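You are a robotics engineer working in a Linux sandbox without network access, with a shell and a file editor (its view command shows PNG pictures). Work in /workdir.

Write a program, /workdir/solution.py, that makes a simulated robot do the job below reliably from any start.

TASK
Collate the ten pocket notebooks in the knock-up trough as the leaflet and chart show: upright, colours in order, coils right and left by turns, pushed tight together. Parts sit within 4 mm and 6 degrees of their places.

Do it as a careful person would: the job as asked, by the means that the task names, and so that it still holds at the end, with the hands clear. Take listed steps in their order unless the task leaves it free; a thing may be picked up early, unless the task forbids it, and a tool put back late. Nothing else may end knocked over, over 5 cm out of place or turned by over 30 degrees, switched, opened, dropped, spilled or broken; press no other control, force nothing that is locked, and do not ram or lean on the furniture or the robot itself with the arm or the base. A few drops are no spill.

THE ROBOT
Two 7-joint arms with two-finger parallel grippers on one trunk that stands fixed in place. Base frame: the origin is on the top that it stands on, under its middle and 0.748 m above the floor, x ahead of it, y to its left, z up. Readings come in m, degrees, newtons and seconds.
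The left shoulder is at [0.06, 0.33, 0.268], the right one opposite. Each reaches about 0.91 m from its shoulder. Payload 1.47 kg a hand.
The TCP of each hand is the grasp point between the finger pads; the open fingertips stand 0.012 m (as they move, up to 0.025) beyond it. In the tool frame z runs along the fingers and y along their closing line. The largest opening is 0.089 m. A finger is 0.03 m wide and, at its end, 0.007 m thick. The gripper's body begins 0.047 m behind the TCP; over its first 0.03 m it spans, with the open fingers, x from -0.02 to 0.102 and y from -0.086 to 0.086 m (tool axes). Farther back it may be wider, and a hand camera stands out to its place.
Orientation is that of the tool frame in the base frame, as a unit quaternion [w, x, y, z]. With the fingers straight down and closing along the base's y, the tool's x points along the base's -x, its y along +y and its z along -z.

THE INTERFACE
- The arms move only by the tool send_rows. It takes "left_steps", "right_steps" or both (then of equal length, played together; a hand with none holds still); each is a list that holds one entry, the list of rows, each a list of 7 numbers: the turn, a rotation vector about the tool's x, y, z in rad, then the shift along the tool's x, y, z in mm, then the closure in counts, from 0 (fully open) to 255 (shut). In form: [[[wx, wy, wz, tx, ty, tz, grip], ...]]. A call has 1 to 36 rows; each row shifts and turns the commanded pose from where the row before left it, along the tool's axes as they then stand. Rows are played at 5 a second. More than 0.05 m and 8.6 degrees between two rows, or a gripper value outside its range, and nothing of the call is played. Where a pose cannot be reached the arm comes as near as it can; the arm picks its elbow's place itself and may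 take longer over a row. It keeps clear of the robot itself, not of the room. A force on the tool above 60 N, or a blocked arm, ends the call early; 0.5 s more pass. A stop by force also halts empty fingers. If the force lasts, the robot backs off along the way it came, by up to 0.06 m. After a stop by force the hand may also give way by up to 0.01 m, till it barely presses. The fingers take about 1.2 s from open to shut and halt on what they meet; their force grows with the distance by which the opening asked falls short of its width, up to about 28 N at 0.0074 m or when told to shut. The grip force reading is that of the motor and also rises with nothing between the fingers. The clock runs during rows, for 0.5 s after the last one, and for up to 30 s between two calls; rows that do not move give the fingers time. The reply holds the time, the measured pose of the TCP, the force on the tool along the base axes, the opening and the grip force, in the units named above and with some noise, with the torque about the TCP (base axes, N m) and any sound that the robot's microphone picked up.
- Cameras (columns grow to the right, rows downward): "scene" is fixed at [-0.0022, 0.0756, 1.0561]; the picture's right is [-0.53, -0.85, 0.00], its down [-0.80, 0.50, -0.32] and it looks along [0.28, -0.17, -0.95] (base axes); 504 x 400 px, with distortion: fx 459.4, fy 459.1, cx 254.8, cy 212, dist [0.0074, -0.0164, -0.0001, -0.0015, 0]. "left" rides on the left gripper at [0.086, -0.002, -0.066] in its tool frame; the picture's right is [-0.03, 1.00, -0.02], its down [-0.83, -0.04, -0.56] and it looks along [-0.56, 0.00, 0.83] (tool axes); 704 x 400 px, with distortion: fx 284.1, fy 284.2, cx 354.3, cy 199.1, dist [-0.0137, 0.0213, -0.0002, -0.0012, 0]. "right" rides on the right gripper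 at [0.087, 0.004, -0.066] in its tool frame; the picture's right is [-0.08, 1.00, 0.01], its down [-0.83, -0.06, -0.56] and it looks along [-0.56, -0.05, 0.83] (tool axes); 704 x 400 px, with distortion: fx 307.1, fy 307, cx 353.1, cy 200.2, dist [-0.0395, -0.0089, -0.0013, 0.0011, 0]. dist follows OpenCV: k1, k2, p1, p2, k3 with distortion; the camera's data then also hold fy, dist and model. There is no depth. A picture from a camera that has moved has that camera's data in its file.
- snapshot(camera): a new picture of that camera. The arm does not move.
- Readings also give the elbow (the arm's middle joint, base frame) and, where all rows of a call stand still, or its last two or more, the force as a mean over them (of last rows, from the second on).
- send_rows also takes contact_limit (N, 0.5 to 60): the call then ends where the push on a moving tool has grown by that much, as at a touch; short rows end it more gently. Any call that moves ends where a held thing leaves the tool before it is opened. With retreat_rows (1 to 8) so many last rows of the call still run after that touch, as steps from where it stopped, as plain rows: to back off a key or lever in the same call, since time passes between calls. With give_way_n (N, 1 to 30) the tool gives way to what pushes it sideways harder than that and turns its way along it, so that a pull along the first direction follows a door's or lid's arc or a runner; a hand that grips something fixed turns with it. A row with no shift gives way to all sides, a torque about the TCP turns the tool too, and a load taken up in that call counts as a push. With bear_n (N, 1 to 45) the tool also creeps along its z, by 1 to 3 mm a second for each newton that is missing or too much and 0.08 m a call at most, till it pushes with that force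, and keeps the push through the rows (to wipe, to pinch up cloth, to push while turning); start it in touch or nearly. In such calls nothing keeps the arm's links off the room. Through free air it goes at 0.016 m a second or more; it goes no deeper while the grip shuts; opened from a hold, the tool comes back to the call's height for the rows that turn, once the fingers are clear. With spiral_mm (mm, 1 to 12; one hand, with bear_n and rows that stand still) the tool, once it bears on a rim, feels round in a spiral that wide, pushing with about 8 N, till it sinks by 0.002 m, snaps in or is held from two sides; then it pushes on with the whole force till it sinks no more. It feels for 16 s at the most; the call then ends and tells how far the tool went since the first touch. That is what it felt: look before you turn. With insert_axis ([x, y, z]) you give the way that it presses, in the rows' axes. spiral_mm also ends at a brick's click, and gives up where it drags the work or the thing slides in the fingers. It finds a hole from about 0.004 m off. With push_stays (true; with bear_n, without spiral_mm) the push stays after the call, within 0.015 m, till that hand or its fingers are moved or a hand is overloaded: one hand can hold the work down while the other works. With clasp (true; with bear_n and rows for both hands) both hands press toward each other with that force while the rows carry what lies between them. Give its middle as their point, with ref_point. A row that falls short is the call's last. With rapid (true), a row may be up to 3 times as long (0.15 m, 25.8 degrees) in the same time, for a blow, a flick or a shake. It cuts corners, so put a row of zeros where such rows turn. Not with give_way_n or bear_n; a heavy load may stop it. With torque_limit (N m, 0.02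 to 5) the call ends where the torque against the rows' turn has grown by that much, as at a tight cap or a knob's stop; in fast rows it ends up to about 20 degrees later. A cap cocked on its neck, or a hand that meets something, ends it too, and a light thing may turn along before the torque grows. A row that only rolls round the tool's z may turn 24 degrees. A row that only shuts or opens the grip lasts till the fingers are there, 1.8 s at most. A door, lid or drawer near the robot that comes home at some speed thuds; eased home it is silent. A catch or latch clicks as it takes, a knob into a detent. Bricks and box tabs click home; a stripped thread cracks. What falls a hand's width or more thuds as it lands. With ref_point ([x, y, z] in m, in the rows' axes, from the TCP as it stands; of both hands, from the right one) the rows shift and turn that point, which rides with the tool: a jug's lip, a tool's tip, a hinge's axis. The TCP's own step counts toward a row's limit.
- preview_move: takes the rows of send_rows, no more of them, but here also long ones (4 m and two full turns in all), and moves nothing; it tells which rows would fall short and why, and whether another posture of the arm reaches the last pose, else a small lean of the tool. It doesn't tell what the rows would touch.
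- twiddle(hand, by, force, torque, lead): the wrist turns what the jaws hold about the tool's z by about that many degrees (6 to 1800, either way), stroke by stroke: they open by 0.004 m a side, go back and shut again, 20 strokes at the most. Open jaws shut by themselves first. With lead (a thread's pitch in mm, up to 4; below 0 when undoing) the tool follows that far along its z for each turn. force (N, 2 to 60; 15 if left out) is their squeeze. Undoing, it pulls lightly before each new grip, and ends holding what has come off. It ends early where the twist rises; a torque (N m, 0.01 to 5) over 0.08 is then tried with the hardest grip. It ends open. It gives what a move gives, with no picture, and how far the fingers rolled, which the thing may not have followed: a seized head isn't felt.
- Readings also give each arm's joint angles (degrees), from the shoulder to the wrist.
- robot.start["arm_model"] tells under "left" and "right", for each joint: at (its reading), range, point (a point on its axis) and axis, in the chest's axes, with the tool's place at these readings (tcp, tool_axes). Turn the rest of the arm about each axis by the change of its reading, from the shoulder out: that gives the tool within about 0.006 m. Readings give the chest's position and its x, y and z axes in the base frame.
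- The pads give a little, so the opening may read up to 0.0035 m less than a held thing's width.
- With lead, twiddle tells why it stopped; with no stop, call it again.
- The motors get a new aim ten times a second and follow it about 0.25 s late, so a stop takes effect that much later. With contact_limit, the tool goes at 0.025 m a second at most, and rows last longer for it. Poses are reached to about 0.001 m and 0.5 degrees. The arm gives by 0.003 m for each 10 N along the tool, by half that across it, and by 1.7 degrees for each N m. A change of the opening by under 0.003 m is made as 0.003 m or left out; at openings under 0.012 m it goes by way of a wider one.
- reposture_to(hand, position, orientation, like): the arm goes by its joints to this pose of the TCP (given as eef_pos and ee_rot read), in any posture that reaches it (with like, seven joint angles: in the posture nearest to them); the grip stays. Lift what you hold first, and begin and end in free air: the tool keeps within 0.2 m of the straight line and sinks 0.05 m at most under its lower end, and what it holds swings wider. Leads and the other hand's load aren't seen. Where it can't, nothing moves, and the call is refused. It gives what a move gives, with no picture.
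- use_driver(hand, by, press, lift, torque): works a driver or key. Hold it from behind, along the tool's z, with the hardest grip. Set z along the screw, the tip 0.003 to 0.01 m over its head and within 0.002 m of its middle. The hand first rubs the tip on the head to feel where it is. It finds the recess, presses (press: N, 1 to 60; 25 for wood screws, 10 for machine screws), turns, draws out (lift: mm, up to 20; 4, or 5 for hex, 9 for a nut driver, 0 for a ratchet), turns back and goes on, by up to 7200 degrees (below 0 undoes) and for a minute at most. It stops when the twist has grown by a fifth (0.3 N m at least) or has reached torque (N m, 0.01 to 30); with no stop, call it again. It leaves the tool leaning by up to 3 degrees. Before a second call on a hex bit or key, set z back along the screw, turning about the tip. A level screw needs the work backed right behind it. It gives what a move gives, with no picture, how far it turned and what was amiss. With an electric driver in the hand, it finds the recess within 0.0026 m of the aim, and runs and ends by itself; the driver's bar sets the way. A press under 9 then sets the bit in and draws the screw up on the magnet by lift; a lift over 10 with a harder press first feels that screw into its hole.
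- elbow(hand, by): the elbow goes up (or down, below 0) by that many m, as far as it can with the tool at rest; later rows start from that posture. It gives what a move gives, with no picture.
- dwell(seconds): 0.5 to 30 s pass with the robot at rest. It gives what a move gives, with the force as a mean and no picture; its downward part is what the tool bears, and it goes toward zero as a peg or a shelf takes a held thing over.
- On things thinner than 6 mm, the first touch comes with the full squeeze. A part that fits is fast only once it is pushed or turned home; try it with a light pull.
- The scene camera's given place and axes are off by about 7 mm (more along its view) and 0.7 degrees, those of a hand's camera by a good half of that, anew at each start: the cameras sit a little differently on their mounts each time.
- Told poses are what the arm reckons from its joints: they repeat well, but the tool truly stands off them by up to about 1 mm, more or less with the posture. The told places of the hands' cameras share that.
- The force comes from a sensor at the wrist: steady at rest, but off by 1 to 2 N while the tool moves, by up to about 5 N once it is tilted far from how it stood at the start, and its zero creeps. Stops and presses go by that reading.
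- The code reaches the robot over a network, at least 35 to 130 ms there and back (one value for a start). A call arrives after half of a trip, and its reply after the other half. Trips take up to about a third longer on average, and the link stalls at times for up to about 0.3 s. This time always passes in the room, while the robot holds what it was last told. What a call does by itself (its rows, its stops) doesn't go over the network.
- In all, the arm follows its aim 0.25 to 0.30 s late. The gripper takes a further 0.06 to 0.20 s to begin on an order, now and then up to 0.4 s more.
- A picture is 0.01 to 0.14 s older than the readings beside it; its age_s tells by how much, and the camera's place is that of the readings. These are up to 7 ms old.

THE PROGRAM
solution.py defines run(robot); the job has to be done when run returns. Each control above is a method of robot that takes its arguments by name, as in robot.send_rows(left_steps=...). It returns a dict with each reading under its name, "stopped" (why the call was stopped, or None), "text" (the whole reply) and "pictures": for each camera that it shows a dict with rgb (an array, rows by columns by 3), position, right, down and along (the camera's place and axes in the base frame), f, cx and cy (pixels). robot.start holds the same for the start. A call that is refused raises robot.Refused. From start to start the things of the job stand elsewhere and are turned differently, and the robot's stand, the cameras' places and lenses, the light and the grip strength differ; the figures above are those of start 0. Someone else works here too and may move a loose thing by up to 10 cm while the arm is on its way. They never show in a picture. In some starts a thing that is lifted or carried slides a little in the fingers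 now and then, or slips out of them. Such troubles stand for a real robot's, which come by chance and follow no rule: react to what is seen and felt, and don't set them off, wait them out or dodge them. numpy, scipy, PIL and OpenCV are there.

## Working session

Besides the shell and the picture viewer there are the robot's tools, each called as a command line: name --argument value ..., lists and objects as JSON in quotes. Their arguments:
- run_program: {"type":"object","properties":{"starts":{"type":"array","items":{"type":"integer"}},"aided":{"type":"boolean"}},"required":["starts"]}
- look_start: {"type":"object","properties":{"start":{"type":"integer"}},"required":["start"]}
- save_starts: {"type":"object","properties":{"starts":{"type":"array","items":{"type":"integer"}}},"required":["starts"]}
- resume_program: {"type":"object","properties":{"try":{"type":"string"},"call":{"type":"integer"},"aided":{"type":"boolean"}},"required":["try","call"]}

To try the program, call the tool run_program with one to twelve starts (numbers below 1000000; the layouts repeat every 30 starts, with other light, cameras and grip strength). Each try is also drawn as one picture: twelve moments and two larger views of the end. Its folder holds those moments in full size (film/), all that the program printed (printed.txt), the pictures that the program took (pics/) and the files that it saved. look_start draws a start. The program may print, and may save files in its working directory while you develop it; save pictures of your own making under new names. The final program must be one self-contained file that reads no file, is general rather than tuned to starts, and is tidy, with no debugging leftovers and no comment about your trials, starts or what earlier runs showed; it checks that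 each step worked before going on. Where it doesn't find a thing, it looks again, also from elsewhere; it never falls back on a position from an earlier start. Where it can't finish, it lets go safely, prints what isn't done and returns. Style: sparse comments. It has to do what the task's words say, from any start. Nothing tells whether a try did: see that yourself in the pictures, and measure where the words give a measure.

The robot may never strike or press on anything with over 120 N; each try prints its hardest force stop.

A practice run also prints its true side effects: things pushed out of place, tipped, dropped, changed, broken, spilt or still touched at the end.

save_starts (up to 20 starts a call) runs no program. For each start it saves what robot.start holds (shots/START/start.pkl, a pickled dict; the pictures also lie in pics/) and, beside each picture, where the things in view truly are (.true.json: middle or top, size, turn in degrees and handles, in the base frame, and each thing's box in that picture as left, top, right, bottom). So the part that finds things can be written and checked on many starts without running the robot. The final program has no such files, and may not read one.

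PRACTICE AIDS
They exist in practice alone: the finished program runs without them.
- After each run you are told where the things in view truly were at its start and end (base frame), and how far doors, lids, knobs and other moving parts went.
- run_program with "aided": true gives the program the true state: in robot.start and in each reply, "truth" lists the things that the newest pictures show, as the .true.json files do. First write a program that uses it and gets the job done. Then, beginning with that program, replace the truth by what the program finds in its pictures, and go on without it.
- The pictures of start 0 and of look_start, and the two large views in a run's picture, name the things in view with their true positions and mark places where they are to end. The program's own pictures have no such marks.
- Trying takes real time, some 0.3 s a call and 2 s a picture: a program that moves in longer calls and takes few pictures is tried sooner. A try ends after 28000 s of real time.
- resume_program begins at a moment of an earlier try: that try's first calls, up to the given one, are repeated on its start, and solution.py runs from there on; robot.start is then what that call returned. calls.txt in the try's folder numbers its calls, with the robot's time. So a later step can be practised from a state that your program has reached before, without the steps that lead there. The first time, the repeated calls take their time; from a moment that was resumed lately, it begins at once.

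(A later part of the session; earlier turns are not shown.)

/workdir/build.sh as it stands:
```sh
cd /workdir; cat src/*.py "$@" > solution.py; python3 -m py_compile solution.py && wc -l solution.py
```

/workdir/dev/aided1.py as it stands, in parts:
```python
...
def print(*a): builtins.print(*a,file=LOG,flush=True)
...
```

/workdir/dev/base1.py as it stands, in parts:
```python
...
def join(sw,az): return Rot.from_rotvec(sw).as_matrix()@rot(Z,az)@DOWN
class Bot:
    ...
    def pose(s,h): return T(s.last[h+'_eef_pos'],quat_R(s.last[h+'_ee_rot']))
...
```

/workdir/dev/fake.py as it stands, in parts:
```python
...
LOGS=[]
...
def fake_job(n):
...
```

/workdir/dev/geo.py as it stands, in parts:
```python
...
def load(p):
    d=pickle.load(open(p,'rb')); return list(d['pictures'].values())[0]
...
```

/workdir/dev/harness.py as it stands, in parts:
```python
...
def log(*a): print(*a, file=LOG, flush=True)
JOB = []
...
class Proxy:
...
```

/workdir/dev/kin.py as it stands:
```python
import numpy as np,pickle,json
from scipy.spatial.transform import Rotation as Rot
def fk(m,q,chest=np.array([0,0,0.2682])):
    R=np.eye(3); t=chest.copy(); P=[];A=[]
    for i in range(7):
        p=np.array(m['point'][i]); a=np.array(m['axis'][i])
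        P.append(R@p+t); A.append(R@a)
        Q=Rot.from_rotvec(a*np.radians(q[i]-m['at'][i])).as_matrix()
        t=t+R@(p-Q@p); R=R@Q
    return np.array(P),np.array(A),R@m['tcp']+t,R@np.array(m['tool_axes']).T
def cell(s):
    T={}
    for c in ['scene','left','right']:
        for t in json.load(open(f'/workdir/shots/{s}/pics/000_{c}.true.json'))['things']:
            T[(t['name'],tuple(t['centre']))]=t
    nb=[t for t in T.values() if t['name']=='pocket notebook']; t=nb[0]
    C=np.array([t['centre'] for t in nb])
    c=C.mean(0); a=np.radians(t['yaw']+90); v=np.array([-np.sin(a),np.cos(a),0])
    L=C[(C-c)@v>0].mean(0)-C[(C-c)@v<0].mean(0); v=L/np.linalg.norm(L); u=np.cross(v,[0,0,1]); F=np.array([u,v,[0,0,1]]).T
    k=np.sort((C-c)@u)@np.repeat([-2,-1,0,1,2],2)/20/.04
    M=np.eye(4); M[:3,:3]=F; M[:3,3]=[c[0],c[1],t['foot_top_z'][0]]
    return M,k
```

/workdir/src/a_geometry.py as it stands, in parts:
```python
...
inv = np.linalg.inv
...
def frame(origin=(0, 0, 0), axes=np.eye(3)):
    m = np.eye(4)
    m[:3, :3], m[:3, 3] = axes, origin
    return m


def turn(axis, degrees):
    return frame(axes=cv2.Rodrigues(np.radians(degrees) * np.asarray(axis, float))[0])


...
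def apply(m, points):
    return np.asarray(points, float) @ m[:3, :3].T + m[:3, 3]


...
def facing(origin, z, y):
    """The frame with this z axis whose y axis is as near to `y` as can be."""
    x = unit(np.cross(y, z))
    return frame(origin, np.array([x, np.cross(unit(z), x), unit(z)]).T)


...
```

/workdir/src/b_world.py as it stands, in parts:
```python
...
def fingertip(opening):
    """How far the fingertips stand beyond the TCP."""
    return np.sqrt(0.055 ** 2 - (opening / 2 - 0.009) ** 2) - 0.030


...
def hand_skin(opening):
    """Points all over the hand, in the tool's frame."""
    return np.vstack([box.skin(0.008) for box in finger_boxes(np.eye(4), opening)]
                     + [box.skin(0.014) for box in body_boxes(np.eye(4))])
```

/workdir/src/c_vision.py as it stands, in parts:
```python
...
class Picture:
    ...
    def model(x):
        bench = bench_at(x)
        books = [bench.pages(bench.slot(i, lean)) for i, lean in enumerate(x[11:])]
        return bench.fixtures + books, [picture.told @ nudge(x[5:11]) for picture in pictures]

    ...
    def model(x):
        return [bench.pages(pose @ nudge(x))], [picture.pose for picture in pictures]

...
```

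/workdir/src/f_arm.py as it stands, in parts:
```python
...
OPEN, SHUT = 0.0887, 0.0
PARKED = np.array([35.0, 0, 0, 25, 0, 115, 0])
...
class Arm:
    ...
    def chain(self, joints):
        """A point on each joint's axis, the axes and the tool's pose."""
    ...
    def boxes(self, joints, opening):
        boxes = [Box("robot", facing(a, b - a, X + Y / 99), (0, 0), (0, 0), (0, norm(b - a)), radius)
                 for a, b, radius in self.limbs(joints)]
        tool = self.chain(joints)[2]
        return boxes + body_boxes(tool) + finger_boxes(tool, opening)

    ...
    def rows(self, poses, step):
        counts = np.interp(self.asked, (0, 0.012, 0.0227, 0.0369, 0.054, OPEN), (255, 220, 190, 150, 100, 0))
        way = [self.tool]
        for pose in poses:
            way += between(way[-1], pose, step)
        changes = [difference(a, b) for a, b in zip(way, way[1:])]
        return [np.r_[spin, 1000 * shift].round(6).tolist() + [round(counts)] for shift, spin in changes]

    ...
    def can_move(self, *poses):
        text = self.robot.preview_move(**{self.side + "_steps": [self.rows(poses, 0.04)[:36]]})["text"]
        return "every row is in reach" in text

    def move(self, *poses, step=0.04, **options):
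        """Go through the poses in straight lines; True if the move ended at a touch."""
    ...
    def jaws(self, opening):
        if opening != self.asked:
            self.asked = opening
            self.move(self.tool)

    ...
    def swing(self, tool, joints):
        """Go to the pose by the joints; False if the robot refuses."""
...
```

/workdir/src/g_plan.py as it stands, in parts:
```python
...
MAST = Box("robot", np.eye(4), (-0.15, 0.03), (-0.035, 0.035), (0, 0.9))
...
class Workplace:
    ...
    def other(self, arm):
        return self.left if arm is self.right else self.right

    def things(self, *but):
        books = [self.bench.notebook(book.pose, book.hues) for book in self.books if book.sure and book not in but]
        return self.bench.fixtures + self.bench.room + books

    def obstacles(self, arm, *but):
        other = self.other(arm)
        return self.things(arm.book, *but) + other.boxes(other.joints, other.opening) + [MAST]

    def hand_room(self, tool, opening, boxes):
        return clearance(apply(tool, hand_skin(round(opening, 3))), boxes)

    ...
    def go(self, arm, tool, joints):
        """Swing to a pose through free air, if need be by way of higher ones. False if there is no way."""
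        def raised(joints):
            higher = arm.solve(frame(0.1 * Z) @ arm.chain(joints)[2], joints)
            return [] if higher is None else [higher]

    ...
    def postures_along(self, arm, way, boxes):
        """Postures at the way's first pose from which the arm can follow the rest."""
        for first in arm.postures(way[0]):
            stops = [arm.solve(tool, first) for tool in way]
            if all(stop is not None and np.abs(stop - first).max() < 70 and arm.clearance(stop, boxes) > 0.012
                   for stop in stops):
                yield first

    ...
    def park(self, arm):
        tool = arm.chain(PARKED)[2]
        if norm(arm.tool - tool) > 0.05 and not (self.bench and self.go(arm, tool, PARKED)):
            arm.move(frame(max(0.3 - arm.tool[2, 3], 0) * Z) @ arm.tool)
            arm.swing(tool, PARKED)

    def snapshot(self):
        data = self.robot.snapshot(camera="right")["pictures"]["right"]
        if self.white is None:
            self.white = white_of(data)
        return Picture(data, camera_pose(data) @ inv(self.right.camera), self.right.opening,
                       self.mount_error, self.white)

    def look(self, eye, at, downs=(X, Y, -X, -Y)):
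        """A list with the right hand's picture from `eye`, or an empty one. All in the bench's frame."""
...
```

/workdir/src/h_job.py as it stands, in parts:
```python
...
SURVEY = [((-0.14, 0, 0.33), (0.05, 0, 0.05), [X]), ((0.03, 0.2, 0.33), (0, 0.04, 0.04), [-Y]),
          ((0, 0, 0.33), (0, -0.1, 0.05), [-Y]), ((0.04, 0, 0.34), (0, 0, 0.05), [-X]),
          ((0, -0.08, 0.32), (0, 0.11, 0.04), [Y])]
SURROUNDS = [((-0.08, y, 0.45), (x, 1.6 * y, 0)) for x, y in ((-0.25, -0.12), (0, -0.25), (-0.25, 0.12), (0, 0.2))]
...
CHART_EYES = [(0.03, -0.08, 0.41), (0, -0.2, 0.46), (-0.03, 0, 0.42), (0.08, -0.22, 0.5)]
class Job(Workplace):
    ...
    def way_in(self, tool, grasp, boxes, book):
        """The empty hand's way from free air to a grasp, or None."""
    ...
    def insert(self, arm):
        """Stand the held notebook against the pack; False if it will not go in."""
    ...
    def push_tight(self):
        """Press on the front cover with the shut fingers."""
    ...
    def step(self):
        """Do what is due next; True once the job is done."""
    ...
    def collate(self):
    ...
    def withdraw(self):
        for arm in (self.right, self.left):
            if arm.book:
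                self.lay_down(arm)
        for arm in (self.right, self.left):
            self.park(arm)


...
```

```bash
cd /workdir && for r in 14 38 43; do echo == $r; cat runs/014_start$r/printed.txt; grep -E "^(find|< |placed|push|cpu|> (hand|lay))|left the" runs/014_start$r/log.txt | cut -c1-150 | head -$([ $r = 14 ] && echo 50 || echo 8); done
```

```text
== 14
find 1 [91.7 94.6] [189.2 178.4] [ 1.4 -1.4 -0.4 -0. ]
< LOC [46. -1. 76.] n [-0.9 -0.   0.3] head [ 0.3 -0.   0.9] err (array([-1.1, -1.4,  1.4]), 20, 19)
placed 0 [ 1.5  1.   2.2 -4.3 19.2 11.5]
find 1 [ 81.8 100. ] [209.2 190.8] [-1.3 -1.2  0.5 -0.5]
find 4 [62.4 92. ] [482.4 694. ] [-3.8 -3.5  2.2 -1.7]
find 7 [89.8 89.9] [1196.8 1197. ] [ 3.2 -2.6 -6.6 -5.7]
< LOC [38.  0. 76.] n [ 0.9 -0.  -0.4] head [0.4 0.  0.9] err (array([-0.4,  0.3, -0.8]), 23, 22)
< insert True cpu 11
placed 1 [-1.3  0.   0.2 -2.4 43.  -0.2]
find 1 [100.   62.5] [167.6 152.6] [ 1.4 -0.9 -0.1  0.5]
< LOC [31. -0. 79.] n [-0.9 -0.   0.4] head [ 0.4 -0.   0.9] err (array([-0.2,  0.2, -0.5]), 21, 21)
placed 2 [  0.8   0.3  -0.1  -6.4 -19.6   7.7]
find 1 [68.2 61.5] [196.9 215.5] [ 0.5  0.5 -1.  -1.2]
< LOC [23.  2. 83.] n [ 0.9 -0.  -0.4] head [0.4 0.  0.9] err (array([-1. ,  0.6,  0.5]), 21, 21)
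placed 3 [ -1.6   1.5   1.  -10.7   9.8 -10.4]
find 1 [89.5 77.1] [180.2 207. ] [ 1.4 -1.2 -0.2  0.5]
< LOC [16.  1. 84.] n [-0.9 -0.   0.4] head [ 0.4 -0.   0.9] err (array([-0.4,  0.3, -0.8]), 21, 21)
placed 4 [  0.6  -0.7   0.2  -4.3 -19.6   7.2]
find 1 [92.1 61.1] [193.4 201.7] [ 0.5 -0.  -1.1 -1.3]
< LOC [ 8.  1. 87.] n [ 0.9  0.  -0.3] head [ 0.3 -0.   0.9] err (array([-1.2, -0.9,  0.2]), 21, 20)
placed 5 [-1.1  0.8  0.3  0.3  1.3  1.2]
find 1 [93.1 45.7] [185.2 164.1] [ 1.3 -1.3 -0.3  0.5]
< LOC [ 2.  1. 90.] n [-0.9  0.   0.3] head [0.3 0.  0.9] err (array([-0.1, -0. , -0.7]), 21, 20)
placed 6 [  0.1  -1.2   0.    7.3  -5.2 -15.8]
find 1 [95.  54.8] [186.4 166.3] [-0.  -0.5 -1.4  0. ]
< LOC [-7. -2. 95.] n [ 0.9  0.  -0.3] head [0.3 0.  0.9] err (array([-0.8, -1.2,  1.3]), 20, 19)
placed 7 [ -1.9  -1.9   1.8  -0.7 -10.9  11.6]
find 1 [89.7 55.9] [186.4 203.1] [ 1.3 -1.3 -0.5  0.5]
< LOC [-13.  -0.  95.] n [-0.9  0.   0.3] head [0.3 0.  0.9] err (array([ 0.3,  0.3, -1.1]), 21, 20)
placed 8 [ -0.4   0.    0.3  11.5   2.5 -22.4]
< insert False cpu 1
> hand_over 216 left 
< insert False cpu 0
> hand_over 231 right 
find 1 [86.2 57.9] [202.2 220.4] [ 0.6 -0.6 -1.4 -1.4]
< LOC [-22.  -1.  97.] n [ 0.9 -0.  -0.4] head [0.4 0.  0.9] err (array([-1.2, -0.5, -1.1]), 20, 22)
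placed 9 [ -1.   -1.1  -1.   -6.1  33.5 -10.5]
push 40 [1. 0. 0.] True -0.002296051472987058
cpu 33.638328639
== 38
find 1 [94.6 85.4] [188.2 179.1] [ 1.3 -1.3 -0.5  0.5]
< LOC [47.  0. 77.] n [-0.9 -0.   0.3] head [ 0.3 -0.   0.9] err (array([-0.8, -0.3,  2.5]), 20, 19)
placed 0 [  1.6  -0.1   2.5 -12.   14.8  19.1]
find 1 [70.7 73.7] [219.6 221.1] [ 0.6 -0.6 -1.4 -1.4]
< LOC [38. -0. 80.] n [ 0.9 -0.  -0.4] head [ 0.4 -0.   0.9] err (array([-1. ,  1.7,  1. ]), 22, 21)
placed 1 [-2.9 -0.5  1.7  8.6 22.  -7.9]
find 1 [97.6 69. ] [150.8 133.6] [ 1.4 -0.8  0.1 -0. ]
< LOC [33. -0. 81.] n [-0.9 -0.   0.4] head [ 0.4 -0.   0.9] err (array([ 0.6,  0.1, -0.1]), 21, 21)
== 43
find 1 [100.   84.4] [172.4 171.6] [ 0.  -1.2 -0.3 -0. ]
< LOC [51. -2. 80.] n [-0.9 -0.   0.3] head [ 0.3 -0.   0.9] err (array([-1.2, -1.3,  1.4]), 20, 20)
placed 0 [  0.1   1.9   1.5 -10.5   1.9  19.3]
find 1 [66.7 70.4] [204.  222.6] [ 0.  -0.7 -1.5 -0. ]
find 4 [31.6 91. ] [502.2 631.6] [-3.8 -2.   1.4 -2.3]
find 7 [85.3 85.9] [1198.5 1198.7] [ 2.3 -3.5 -7.5 -4.3]
< LOC [44.  1. 82.] n [ 0.9  0.  -0.3] head [0.3 0.  0.9] err (array([-0.4, -0.8, -0.2]), 20, 20)
placed 1 [ 0.9  0.6  0.2 -0.5 -1.7  4.1]
```

```bash
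cd /workdir && grep -A62 "placed 8" runs/014_start14/log.txt | cut -c1-135; for r in 38 43; do grep -E "^(placed|push|cpu|> (hand|lay))|left the" runs/014_start$r/log.txt | cut -c1-150 | tail -3; done
```

```text
placed 8 [ -0.4   0.    0.3  11.5   2.5 -22.4]
> pick 190  
191 send_r r 337.0 [-89.   6. 221.] [ 66. -53.   0. 169.  -0.  35. -62.] F [0.1, 0.2, 1.0] o 0.0229 
192 send_r r 338.2 [-89.   6. 221.] [ 66. -53.   0. 169.  -0.  35. -62.] F [0.0, 0.2, 0.7] o 0.0148 
193 repost r 342.1 [ -15. -161.  756.] [ 38.   0.  -3.  25.   0. 115.  -0.] F [0.1, 0.3, 0.2] o 0.0148 
194 send_r l 343.9 [124.  65. 757.] [ 37.   0.  -2.  25.  -0. 115.  -0.] F [-0.1, 0.3, 0.3] o 0.0229 
195 repost l 347.6 [-85. 184. 183.] [ 113.  -47.  -33.  154.  -16.   82. -142.] F [-0.1, 0.4, 0.6] o 0.0229 
> grip 196 left (np.float64(0.3), np.float64(0.008))
197 send_r l 348.5 [-83. 184. 170.] [ 113.  -46.  -34.  156.  -17.   80. -142.] F [0.0, 0.5, 0.6] o 0.0229 
198 send_r l 351.1 [-83. 196. 126.] [ 112.  -45.  -37.  163.  -20.   72. -142.] F [-0.1, 0.4, 0.6] o 0.0229 
199 send_r l 352.4 [-83. 196. 126.] [ 112.  -45.  -37.  163.  -20.   72. -142.] F [0.0, 0.5, 0.6] o 0.0081 
200 send_r l 353.9 [-83. 197. 170.] [ 112.  -49.  -32.  158.  -17.   81. -141.] F [-0.2, 0.5, 0.0] o 0.0081 
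201 send_r l 355.1 [-82. 196. 275.] [ 114.  -50.  -26.  142.  -11.   98. -140.] F [-0.1, 0.5, 0.1] o 0.0081 
> insert 201 left 
202 repost l 356.6 [-82. 196. 376.] [ 121.  -47.  -25.  123.   -9.  112. -136.] F [-0.2, 0.3, 0.1] o 0.0081 
203 repost l 360.3 [125.  65. 756.] [ 38.   0.  -4.  24.   1. 115.  -0.] F [-0.1, 0.4, 0.1] o 0.0081 
204 reposture_to left [ 48.  -1.   0.  85.  10. 112. 171.] REFUSED it found no way there; nothing moved
205 reposture_to left [ 12.  -5.  35. 106.  11.  96. 166.] REFUSED it found no way there; nothing moved
206 reposture_to left [ 13.  -1.  35.  85.  10. 112. 170.] REFUSED it found no way there; nothing moved
207 reposture_to left [ 12.  -5.  35. 106.  11.  96. 166.] REFUSED it found no way there; nothing moved
208 reposture_to left [ 13.  -1.  35.  85.  10. 112. 170.] REFUSED it found no way there; nothing moved
209 repost l 362.1 [125.  65. 756.] [ 38.   0.  -4.  25.   1. 115.  -0.] F [0.0, 0.4, 0.2] o 0.0081 
210 reposture_to left [ 13.  -1.  35.  85.  10. 112. 170.] REFUSED it found no way there; nothing moved
211 reposture_to left [ 86.  -5. -35. 106.   7.  95. 171.] REFUSED it found no way there; nothing moved
212 reposture_to left [ 86.  -5. -35. 106.   7.  95. 171.] REFUSED it found no way there; nothing moved
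213 reposture_to left [ 86.  -5. -35. 106.   7.  95. 171.] REFUSED it found no way there; nothing moved
214 reposture_to left [ 86.  -5. -35. 106.   7.  95. 171.] REFUSED it found no way there; nothing moved
215 repost l 363.7 [125.  65. 756.] [ 38.   0.  -4.  25.   1. 115.  -0.] F [0.0, 0.4, 0.2] o 0.0081 
216 reposture_to left [ 86.  -5. -35. 106.   7.  95. 171.] REFUSED it found no way there; nothing moved
< insert False cpu 1
> hand_over 216 left 
217 repost l 368.3 [-122.   25.  278.] [111. -54. -37. 155. -35.  42. -20.] F [-0.1, 0.2, 0.3] o 0.0081 
219 send_r r 369.4 [ -15. -161.  756.] [ 38.   0.  -3.  24.   0. 115.   0.] F [0.2, -0.1, 1.1] o 0.0229 
220 repost l 375.1 [-65.  17. 361.] [ 71. -23.   3. 118. -12.  83. 159.] F [0.0, 0.3, 0.2] o 0.0081 
222 repost l 379.7 [-75.   4. 362.] [ 74. -28.   2. 124. -14.  73.   6.] F [-0.1, 0.4, 0.1] o 0.0081 
224 repost r 383.8 [-92. -98. 334.] [ 48. -66. -34. 161.  34.  63.  79.] F [0.3, -0.1, 1.1] o 0.0229 
> grip 225 right (np.float64(3.3), np.float64(0.008))
226 send_r r 384.7 [-83. -73. 322.] [ 51. -65. -31. 164.  38.  57.  78.] F [0.5, 0.0, 1.0] o 0.0229 
227 send_r r 387.7 [-70. -38. 305.] [ 58. -62. -28. 167.  45.  47.  75.] F [-0.1, -0.1, 1.0] o 0.0229 
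228 send_r r 389.1 [-70. -38. 305.] [ 58. -62. -28. 167.  45.  47.  75.] F [-0.6, -0.5, 0.7] o 0.0081 
229 send_r l 390.4 [-75.   4. 362.] [ 74. -28.   2. 124. -14.  73.   6.] F [-0.2, 0.4, 0.8] o 0.0237 
230 send_r l 392.1 [-86.  21. 428.] [ 74. -28.   4. 113. -13.  84.   4.] F [-0.2, 0.3, 0.7] o 0.0237 
> insert 230 right 
231 repost l 394.8 [125.  65. 756.] [ 41.   0.  -6.  25.   0. 115.  -0.] F [0.0, 0.2, 0.8] o 0.0237 
< insert False cpu 0
> hand_over 231 right 
232 repost r 397.6 [-70. -38. 406.] [ 68. -66. -28. 154.  32.  50.  96.] F [-0.1, -0.1, 0.5] o 0.0081 
233 reposture_to right [ 35.   0.   0.  25.   0. 115.   0.] REFUSED it found no way there; nothing moved
234 repost r 400.4 [-86. -27. 315.] [ 54. -76.   1. 172.  24.  37. 132.] F [0.0, -0.3, 0.1] o 0.0081 
236 send_r l 401.2 [125.  65. 756.] [ 41.   1.  -6.  24.   0. 116.  -0.] F [-0.1, 0.4, 0.7] o 0.0237 
237 repost l 405.2 [-82.  24. 428.] [ 74. -21.   4. 105. -13.  94. 160.] F [-0.1, 0.5, 0.9] o 0.0237 
> grip 238 left (np.float64(0.3), np.float64(0.008))
239 send_r l 406.1 [-75.  21. 401.] [ 73. -22.   4. 110. -13.  90. 160.] F [-0.1, 0.4, 0.9] o 0.0237 
240 send_r l 408.3 [-65.  16. 361.] [ 74. -23.   1. 118. -14.  83. 160.] F [-0.3, 0.6, 1.2] o 0.0237 
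241 send_r l 409.7 [-66.  16. 360.] [ 74. -23.   1. 118. -14.  83. 160.] F [-1.4, 0.6, 0.8] o 0.0081 
242 send_r r 410.9 [-86. -28. 315.] [ 54. -76.   2. 172.  24.  37. 132.] F [0.3, -0.3, 1.0] o 0.0237 
243 send_r r 412.7 [-128.  -61.  360.] [ 48. -88.  -2. 166.  19.  57. 134.] F [0.1, -0.3, 0.7] o 0.0237 
> insert 243 left 
244 repost r 416.5 [ -15. -161.  757.] [ 35.   2.  -0.  21.   0. 117.   0.] F [0.3, -0.1, 0.8] o 0.0237 
245 repost l 421.0 [ 13.   4. 310.] [ 46. -30.   1. 135.  16.  64. -16.] F [-0.3, 0.3, 0.7] o 0.0081 
247 send_r l 422.1 [ -4.   3. 237.] [ 47. -29.   3. 146.  19.  51. -18.] F [-0.4, 0.5, 1.2] o 0.0081 
248 send_r l 423.6 [ -6.   4. 222.] [ 48. -28.   3. 148.  20.  49. -18.] F [-0.7, 0.8, 1.0] o 0.0081 nd): the force on the tool changed
249 send_r l 424.4 [ -6.   4. 222.] [ 48. -28.   3. 148.  20.  49. -18.] F [-0.8, 1.7, 2.6] o 0.0081 
placed 9 [ -0.9   1.    1.3  -2.2 -10.8   1.7]
push 40 [1. 0. 0.] True -0.001893175501678097
cpu 22.273567442
placed 9 [  0.3   1.    0.8  -8.7  -3.2 -11.6]
push 40 [1. 0. 0.] True -0.003760330698444461
cpu 24.164630226
```

```bash
cd /workdir && python3 - <<'E'
import pickle
d=pickle.load(open('shots/0/start.pkl','rb')); print(d['arm_model']['right']['range'])
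import sys; sys.path.insert(0,'/workdir/dev'); from ed import sub
sub('f','np.array(model["range"]) + (4, -4)','np.array(model["range"]) + (10, -10)')
sub('g',('        up, down = raised(','            if (self.swings_clear'),'''        up, down = raised(arm.joints), raised(joints)
        turn_last = [np.r_[stop[:6], arm.joints[6]] for stop in down]
        turn_first = [np.r_[stop[:6], joints[6]] for stop in up]
        for detour in ([], down, up, up + down, up + turn_last + down, up + turn_first + down, up + [PARKED] + down):
''','''            if self.go(arm, tool, joints):
                return [self.snapshot()]''','''            if self.hand_room(tool, OPEN, self.obstacles(arm)) > 0.012 and self.go(arm, tool, joints):
                arm.jaws(OPEN)
                return [self.snapshot()]''',
'''        worth = (seen + 0.05) * np.clip(np.abs(sides @ book.pose[:3, 0]), 0.15, 0.65)
''','''        square = np.abs(sides @ book.pose[:3, :2])
        worth = (seen + 0.05) * np.clip(square[:, 0], 0.15, 0.65) * np.clip(square[:, 1], 0.25, 0.4)
''','show its cover."""','show cover and coil."""')
sub('h',('                if not any(True for _ in self.postures_along(taker','                book.pose = pose'),'''                joints = next((joints for joints in self.postures_along(giver, way_out, boxes)
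                               if self.reaches(taker, way_in, boxes + giver.boxes(joints, giver.opening))), None)
                if joints is None or self.hand_room(way_in[0], grasp.opening, boxes) < 0.015:
                    continue
                self.park(taker)
                if not (self.go(giver, way_out[0], joints) and giver.can_move(way_out[1])):
                    continue
''','any(True for _ in self.postures_along(arm, way, boxes + [MAST]))','self.reaches(arm, way, boxes + [MAST])',
'any(True for _ in self.postures_along(arm, way_in + way_up, self.things(book)))','self.reaches(arm, way_in + way_up, self.things(book))')
sub('g','''    def get_ready(''','''    def reaches(self, arm, way, boxes):
        return any(True for _ in self.postures_along(arm, way, boxes))

    def get_ready(''')
E
cat > dev/t5.py <<'E'
from fake import *
from multiprocessing import Pool
class S:
    def __init__(s,*a): pass
    def find(s,p): return p,True
lib.Search=S
def one(n):
    LOGS.clear(); t=time.time(); r,j=fake_job(n)
    v=[len(j.look(*x)) for x in SURVEY+SURROUNDS]+[len(j.look(CHART_EYES[0],(0.27,-0.225,0.215),[Z]))]
    pt=j.push_tight; j.push_tight=lambda:pt() or True; ho=j.hand_over; j.hand_over=lambda a:(LOGS.append(('grip','H',0)),ho(a))[1]
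    sw=r.reposture_to; hi=[]
    def rp(hand,position,**k):
        if getattr(j,hand).book: hi.append(position[2])
        return sw(hand,position,**k)
    r.reposture_to=rp
    try: j.collate(); j.withdraw(); e=''
    except (Stuck,AssertionError) as x: e=str(x)+str(len(j.pack))
    return f"{n} {''.join(map(str,v))} {' '.join(l[1][0]+str(l[2]).rstrip('0.') for l in LOGS if l[0]=='grip')} {[l[1] for l in LOGS if l[0]=='push']} {len(hi)} {max(hi):.2f} {round(r.t)} cpu {round(time.time()-t)} {e}"
with Pool(2) as p:
    for x in p.imap(one,[int(a) for a in sys.argv[1:]] or range(30)): print(x)
E
python3 dev/t5.py
cat > dev/drops.py <<'E'

# ======== dev: forced drops
P_DROP = 0.4
_get = Proxy.__getattr__
def dropping(s, name):
    call = _get(s, name)
    if name != 'reposture_to': return call
    def f(**k):
        j = JOB[0]; arm = getattr(j, k['hand'])
        if 'rng' not in s.__dict__: s.rng = np.random.default_rng(int(s.start['pictures']['scene']['rgb'].sum()) + SEED); s.done = set()
        if arm.book and id(arm.book) not in s.done:
            s.done.add(id(arm.book))
            if s.rng.random() < P_DROP:
                u = s.rng.uniform(-0.15, 1); q0, q1 = arm.joints, np.array(k['like'])
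                q = q0 + (q1 - q0) * max(u, 0); T = arm.chain(q)[2]
                if u > 0 and not arm.swing(T, q): return call(**k)
                T2 = arm.chain(q0 + (q1 - q0) * np.clip(u + 28 / np.abs(q1 - q0).max(), 0, 1))[2] if u > 0 else frame(u * 0.6 * Z) @ arm.tool
                arm.asked = 0.0227; rows = arm.rows([T2], 0.04); arm.asked = SHUT
                for r in rows[:1 if u > 0 else -1]: r[6] = 255
                r = dict(_get(s, 'send_rows')(**{arm.side + '_steps': [rows + [[0] * 6 + [190], [0] * 6 + [255]]]}))
                r['stopped'] = 'the held thing left the tool'; log('DROP', round(u, 2), j.books.index(arm.book)); return r
        return call(**k)
    return f
Proxy.__getattr__ = dropping
SEED = 0
E
sh build.sh dev/harness.py dev/drops.py
```

```text
[[-175.0, 175.0], [-116.0, 118.0], [-175.0, 175.0], [-3.0, 181.0], [-175.0, 175.0], [-95.0, 178.0], [-175.0, 175.0]]
0 1111111111 r r0.3 r1.3 r r1.7 r r r r r [40] 11 0.41 196 cpu 18 
1 1111111111 r r r r r r r r r r [40] 10 0.29 192 cpu 5 
2 1111111111 r r r r r0.3 r r r r r [40] 10 0.30 197 cpu 17 
3 1111111111 r r r r r0.3 r r r r r [40] 10 0.33 180 cpu 10 
4 1111111001 r r r r r1.3 r r r r r [40] 10 0.32 190 cpu 11 
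5 1111111111 r r r r r r r r r r [40] 10 0.31 192 cpu 5 
6 1111111111 r r r0.3 r r0.3 r r r r r [40] 10 0.32 195 cpu 16 
7 1111111111 r r r r r r r r r r [40] 10 0.32 182 cpu 4 
8 1111111111 r r r1.3 r r1.7 r r r r r [] 12 0.76 195 cpu 11 
9 1111111111 r r r r r r r r r0.3 r0.3 [40] 10 0.34 191 cpu 5 
10 1111111111 r r r0.3 r r0.3 r r r r r [40] 10 0.32 203 cpu 7 
11 1111111111 r r r r r r r r r r [40] 10 0.30 180 cpu 5 
12 1111111111 r r0.3 r1.7 r r1.7 l r r r r [40] 12 0.76 210 cpu 20 
13 1111111111 r r r r r0.3 r r r r r [40] 10 0.34 195 cpu 16 
14 1111111111 r r r r r r r0.3 r0.3 r0.3 l0.3 [40] 10 0.32 189 cpu 12 
15 1111111111 r r r r r0.3 r r r r r [40] 10 0.30 185 cpu 4 
16 1111111101 r r r r r r r r r0.3 r0.3 [40] 10 0.31 186 cpu 5 
17 1111111111 r r r r r0.3 r r r r r0.3 [40] 10 0.33 191 cpu 5 
18 1111111111 r r r r r0.3 r r r r0.3 r0.3 [40] 10 0.32 184 cpu 10 
19 1111111111 r r r r r r r r r r [40] 10 0.31 196 cpu 5 
20 1111111111 r r r r r r r r r0.3 r0.3 [40] 10 0.33 195 cpu 7 
21 1111111111 r r r r r r r r r r [40] 10 0.30 174 cpu 4 
22 1111111111 r r r r r r r r r r [40] 10 0.30 196 cpu 7 
23 1111111111 r r r r r0.3 r r r r r [40] 10 0.34 197 cpu 17 
24 1111111111 r r r r r0.3 r r r r r [40] 10 0.33 179 cpu 15 
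25 1111111101 r r r r r r r0.3 r r0.3 l0.3 [40] 10 0.32 190 cpu 6 
26 1111111111 r r r r r0.3 r r r0.3 r0.3 r0.3 [40] 10 0.32 188 cpu 6 
27 1111111111 r r r r r [] 4 0.29 97 cpu 3 rows out of reach4
28 1111111111 r r r r r r r r r r [40] 10 0.30 196 cpu 6 
29 1111111111 r r r r r0.3 r r r r r [40] 10 0.33 194 cpu 13 
1280 solution.py
```

```bash
cd /workdir && python3 - <<'E'
import sys; sys.path.insert(0,'/workdir/dev'); from ed import sub
sub('f','''        self.zero, self.limits = np.array(model["at"]), np.array(model["range"]) + (10, -10)
''','''        self.zero = np.array(model["at"])
        self.limits = model["range"] + np.outer((8, 4, 8, 4, 8, 4, 8), (1, -1))
''')
sub('h',('    def push_tight(','    def step('),'''    def push_tight(self):
        """Press on the front cover with the shut fingers; True if the pack then feels tight."""
        trough = self.bench.trough
        spot = (-len(self.pack) * self.bench.thick, 0, 0.4 * self.bench.high)
        for arm, lean, closing in itertools.product((self.right, self.left), (40, 50), (X, -X, Y, -Y)):
            self.park(self.other(arm))
            tool = trough @ facing(spot, apply(turn(Y, -lean), -Z), closing) @ frame(-fingertip(SHUT) * Z)
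            overlap = apply(inv(trough) @ tool, hand_skin(SHUT))[:, 0].max() - spot[0]
            way = [frame(trough[:3, :3] @ (x - overlap, 0, z)) @ tool
                   for x, z in ((-0.02, 0.08), (-0.02, 0), (0.006, 0))]
            if min(self.hand_room(pose, SHUT, self.obstacles(arm, self.pack[-1])) for pose in way[:2]) < 0.003:
                continue
            arm.jaws(SHUT)
            if self.get_ready(arm, way):
                touched = arm.move(way[1], way[2], step=0.004, contact_limit=6)
                slack = (way[2] - arm.tool)[:3, 3] @ trough[:3, 0] - 0.006
                log("push", lean, closing, touched, slack)
                arm.move(way[1], way[0], step=0.015)
                return touched and slack < 0.003
        return False

''')
E
python3 dev/t5.py 0 4 8 12 14 25 27; sh build.sh dev/harness.py dev/drops.py
```

```text
0 1111111111 r r r0.3 r r1.3 r r r r r [40] 10 0.32 189 cpu 15 
4 1111111001 r r r r r r r r r r0.3 [40] 10 0.32 178 cpu 9 
8 1111111111 r r r r r1.3 r r r r r [40] 10 0.32 212 cpu 8 
12 1111111111 r r r0.3 r r1.3 l r r r r [40] 10 0.32 206 cpu 18 
14 1111111111 r r r r r r r0.3 r0.3 r0.3 l0.3 [40] 10 0.32 188 cpu 9 
25 1111111101 r r r r r r r0.3 r r0.3 l0.3 [40] 10 0.32 190 cpu 5 
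27 1111111111 r r r r r r r r r r [40] 10 0.31 192 cpu 6 
1284 solution.py
```

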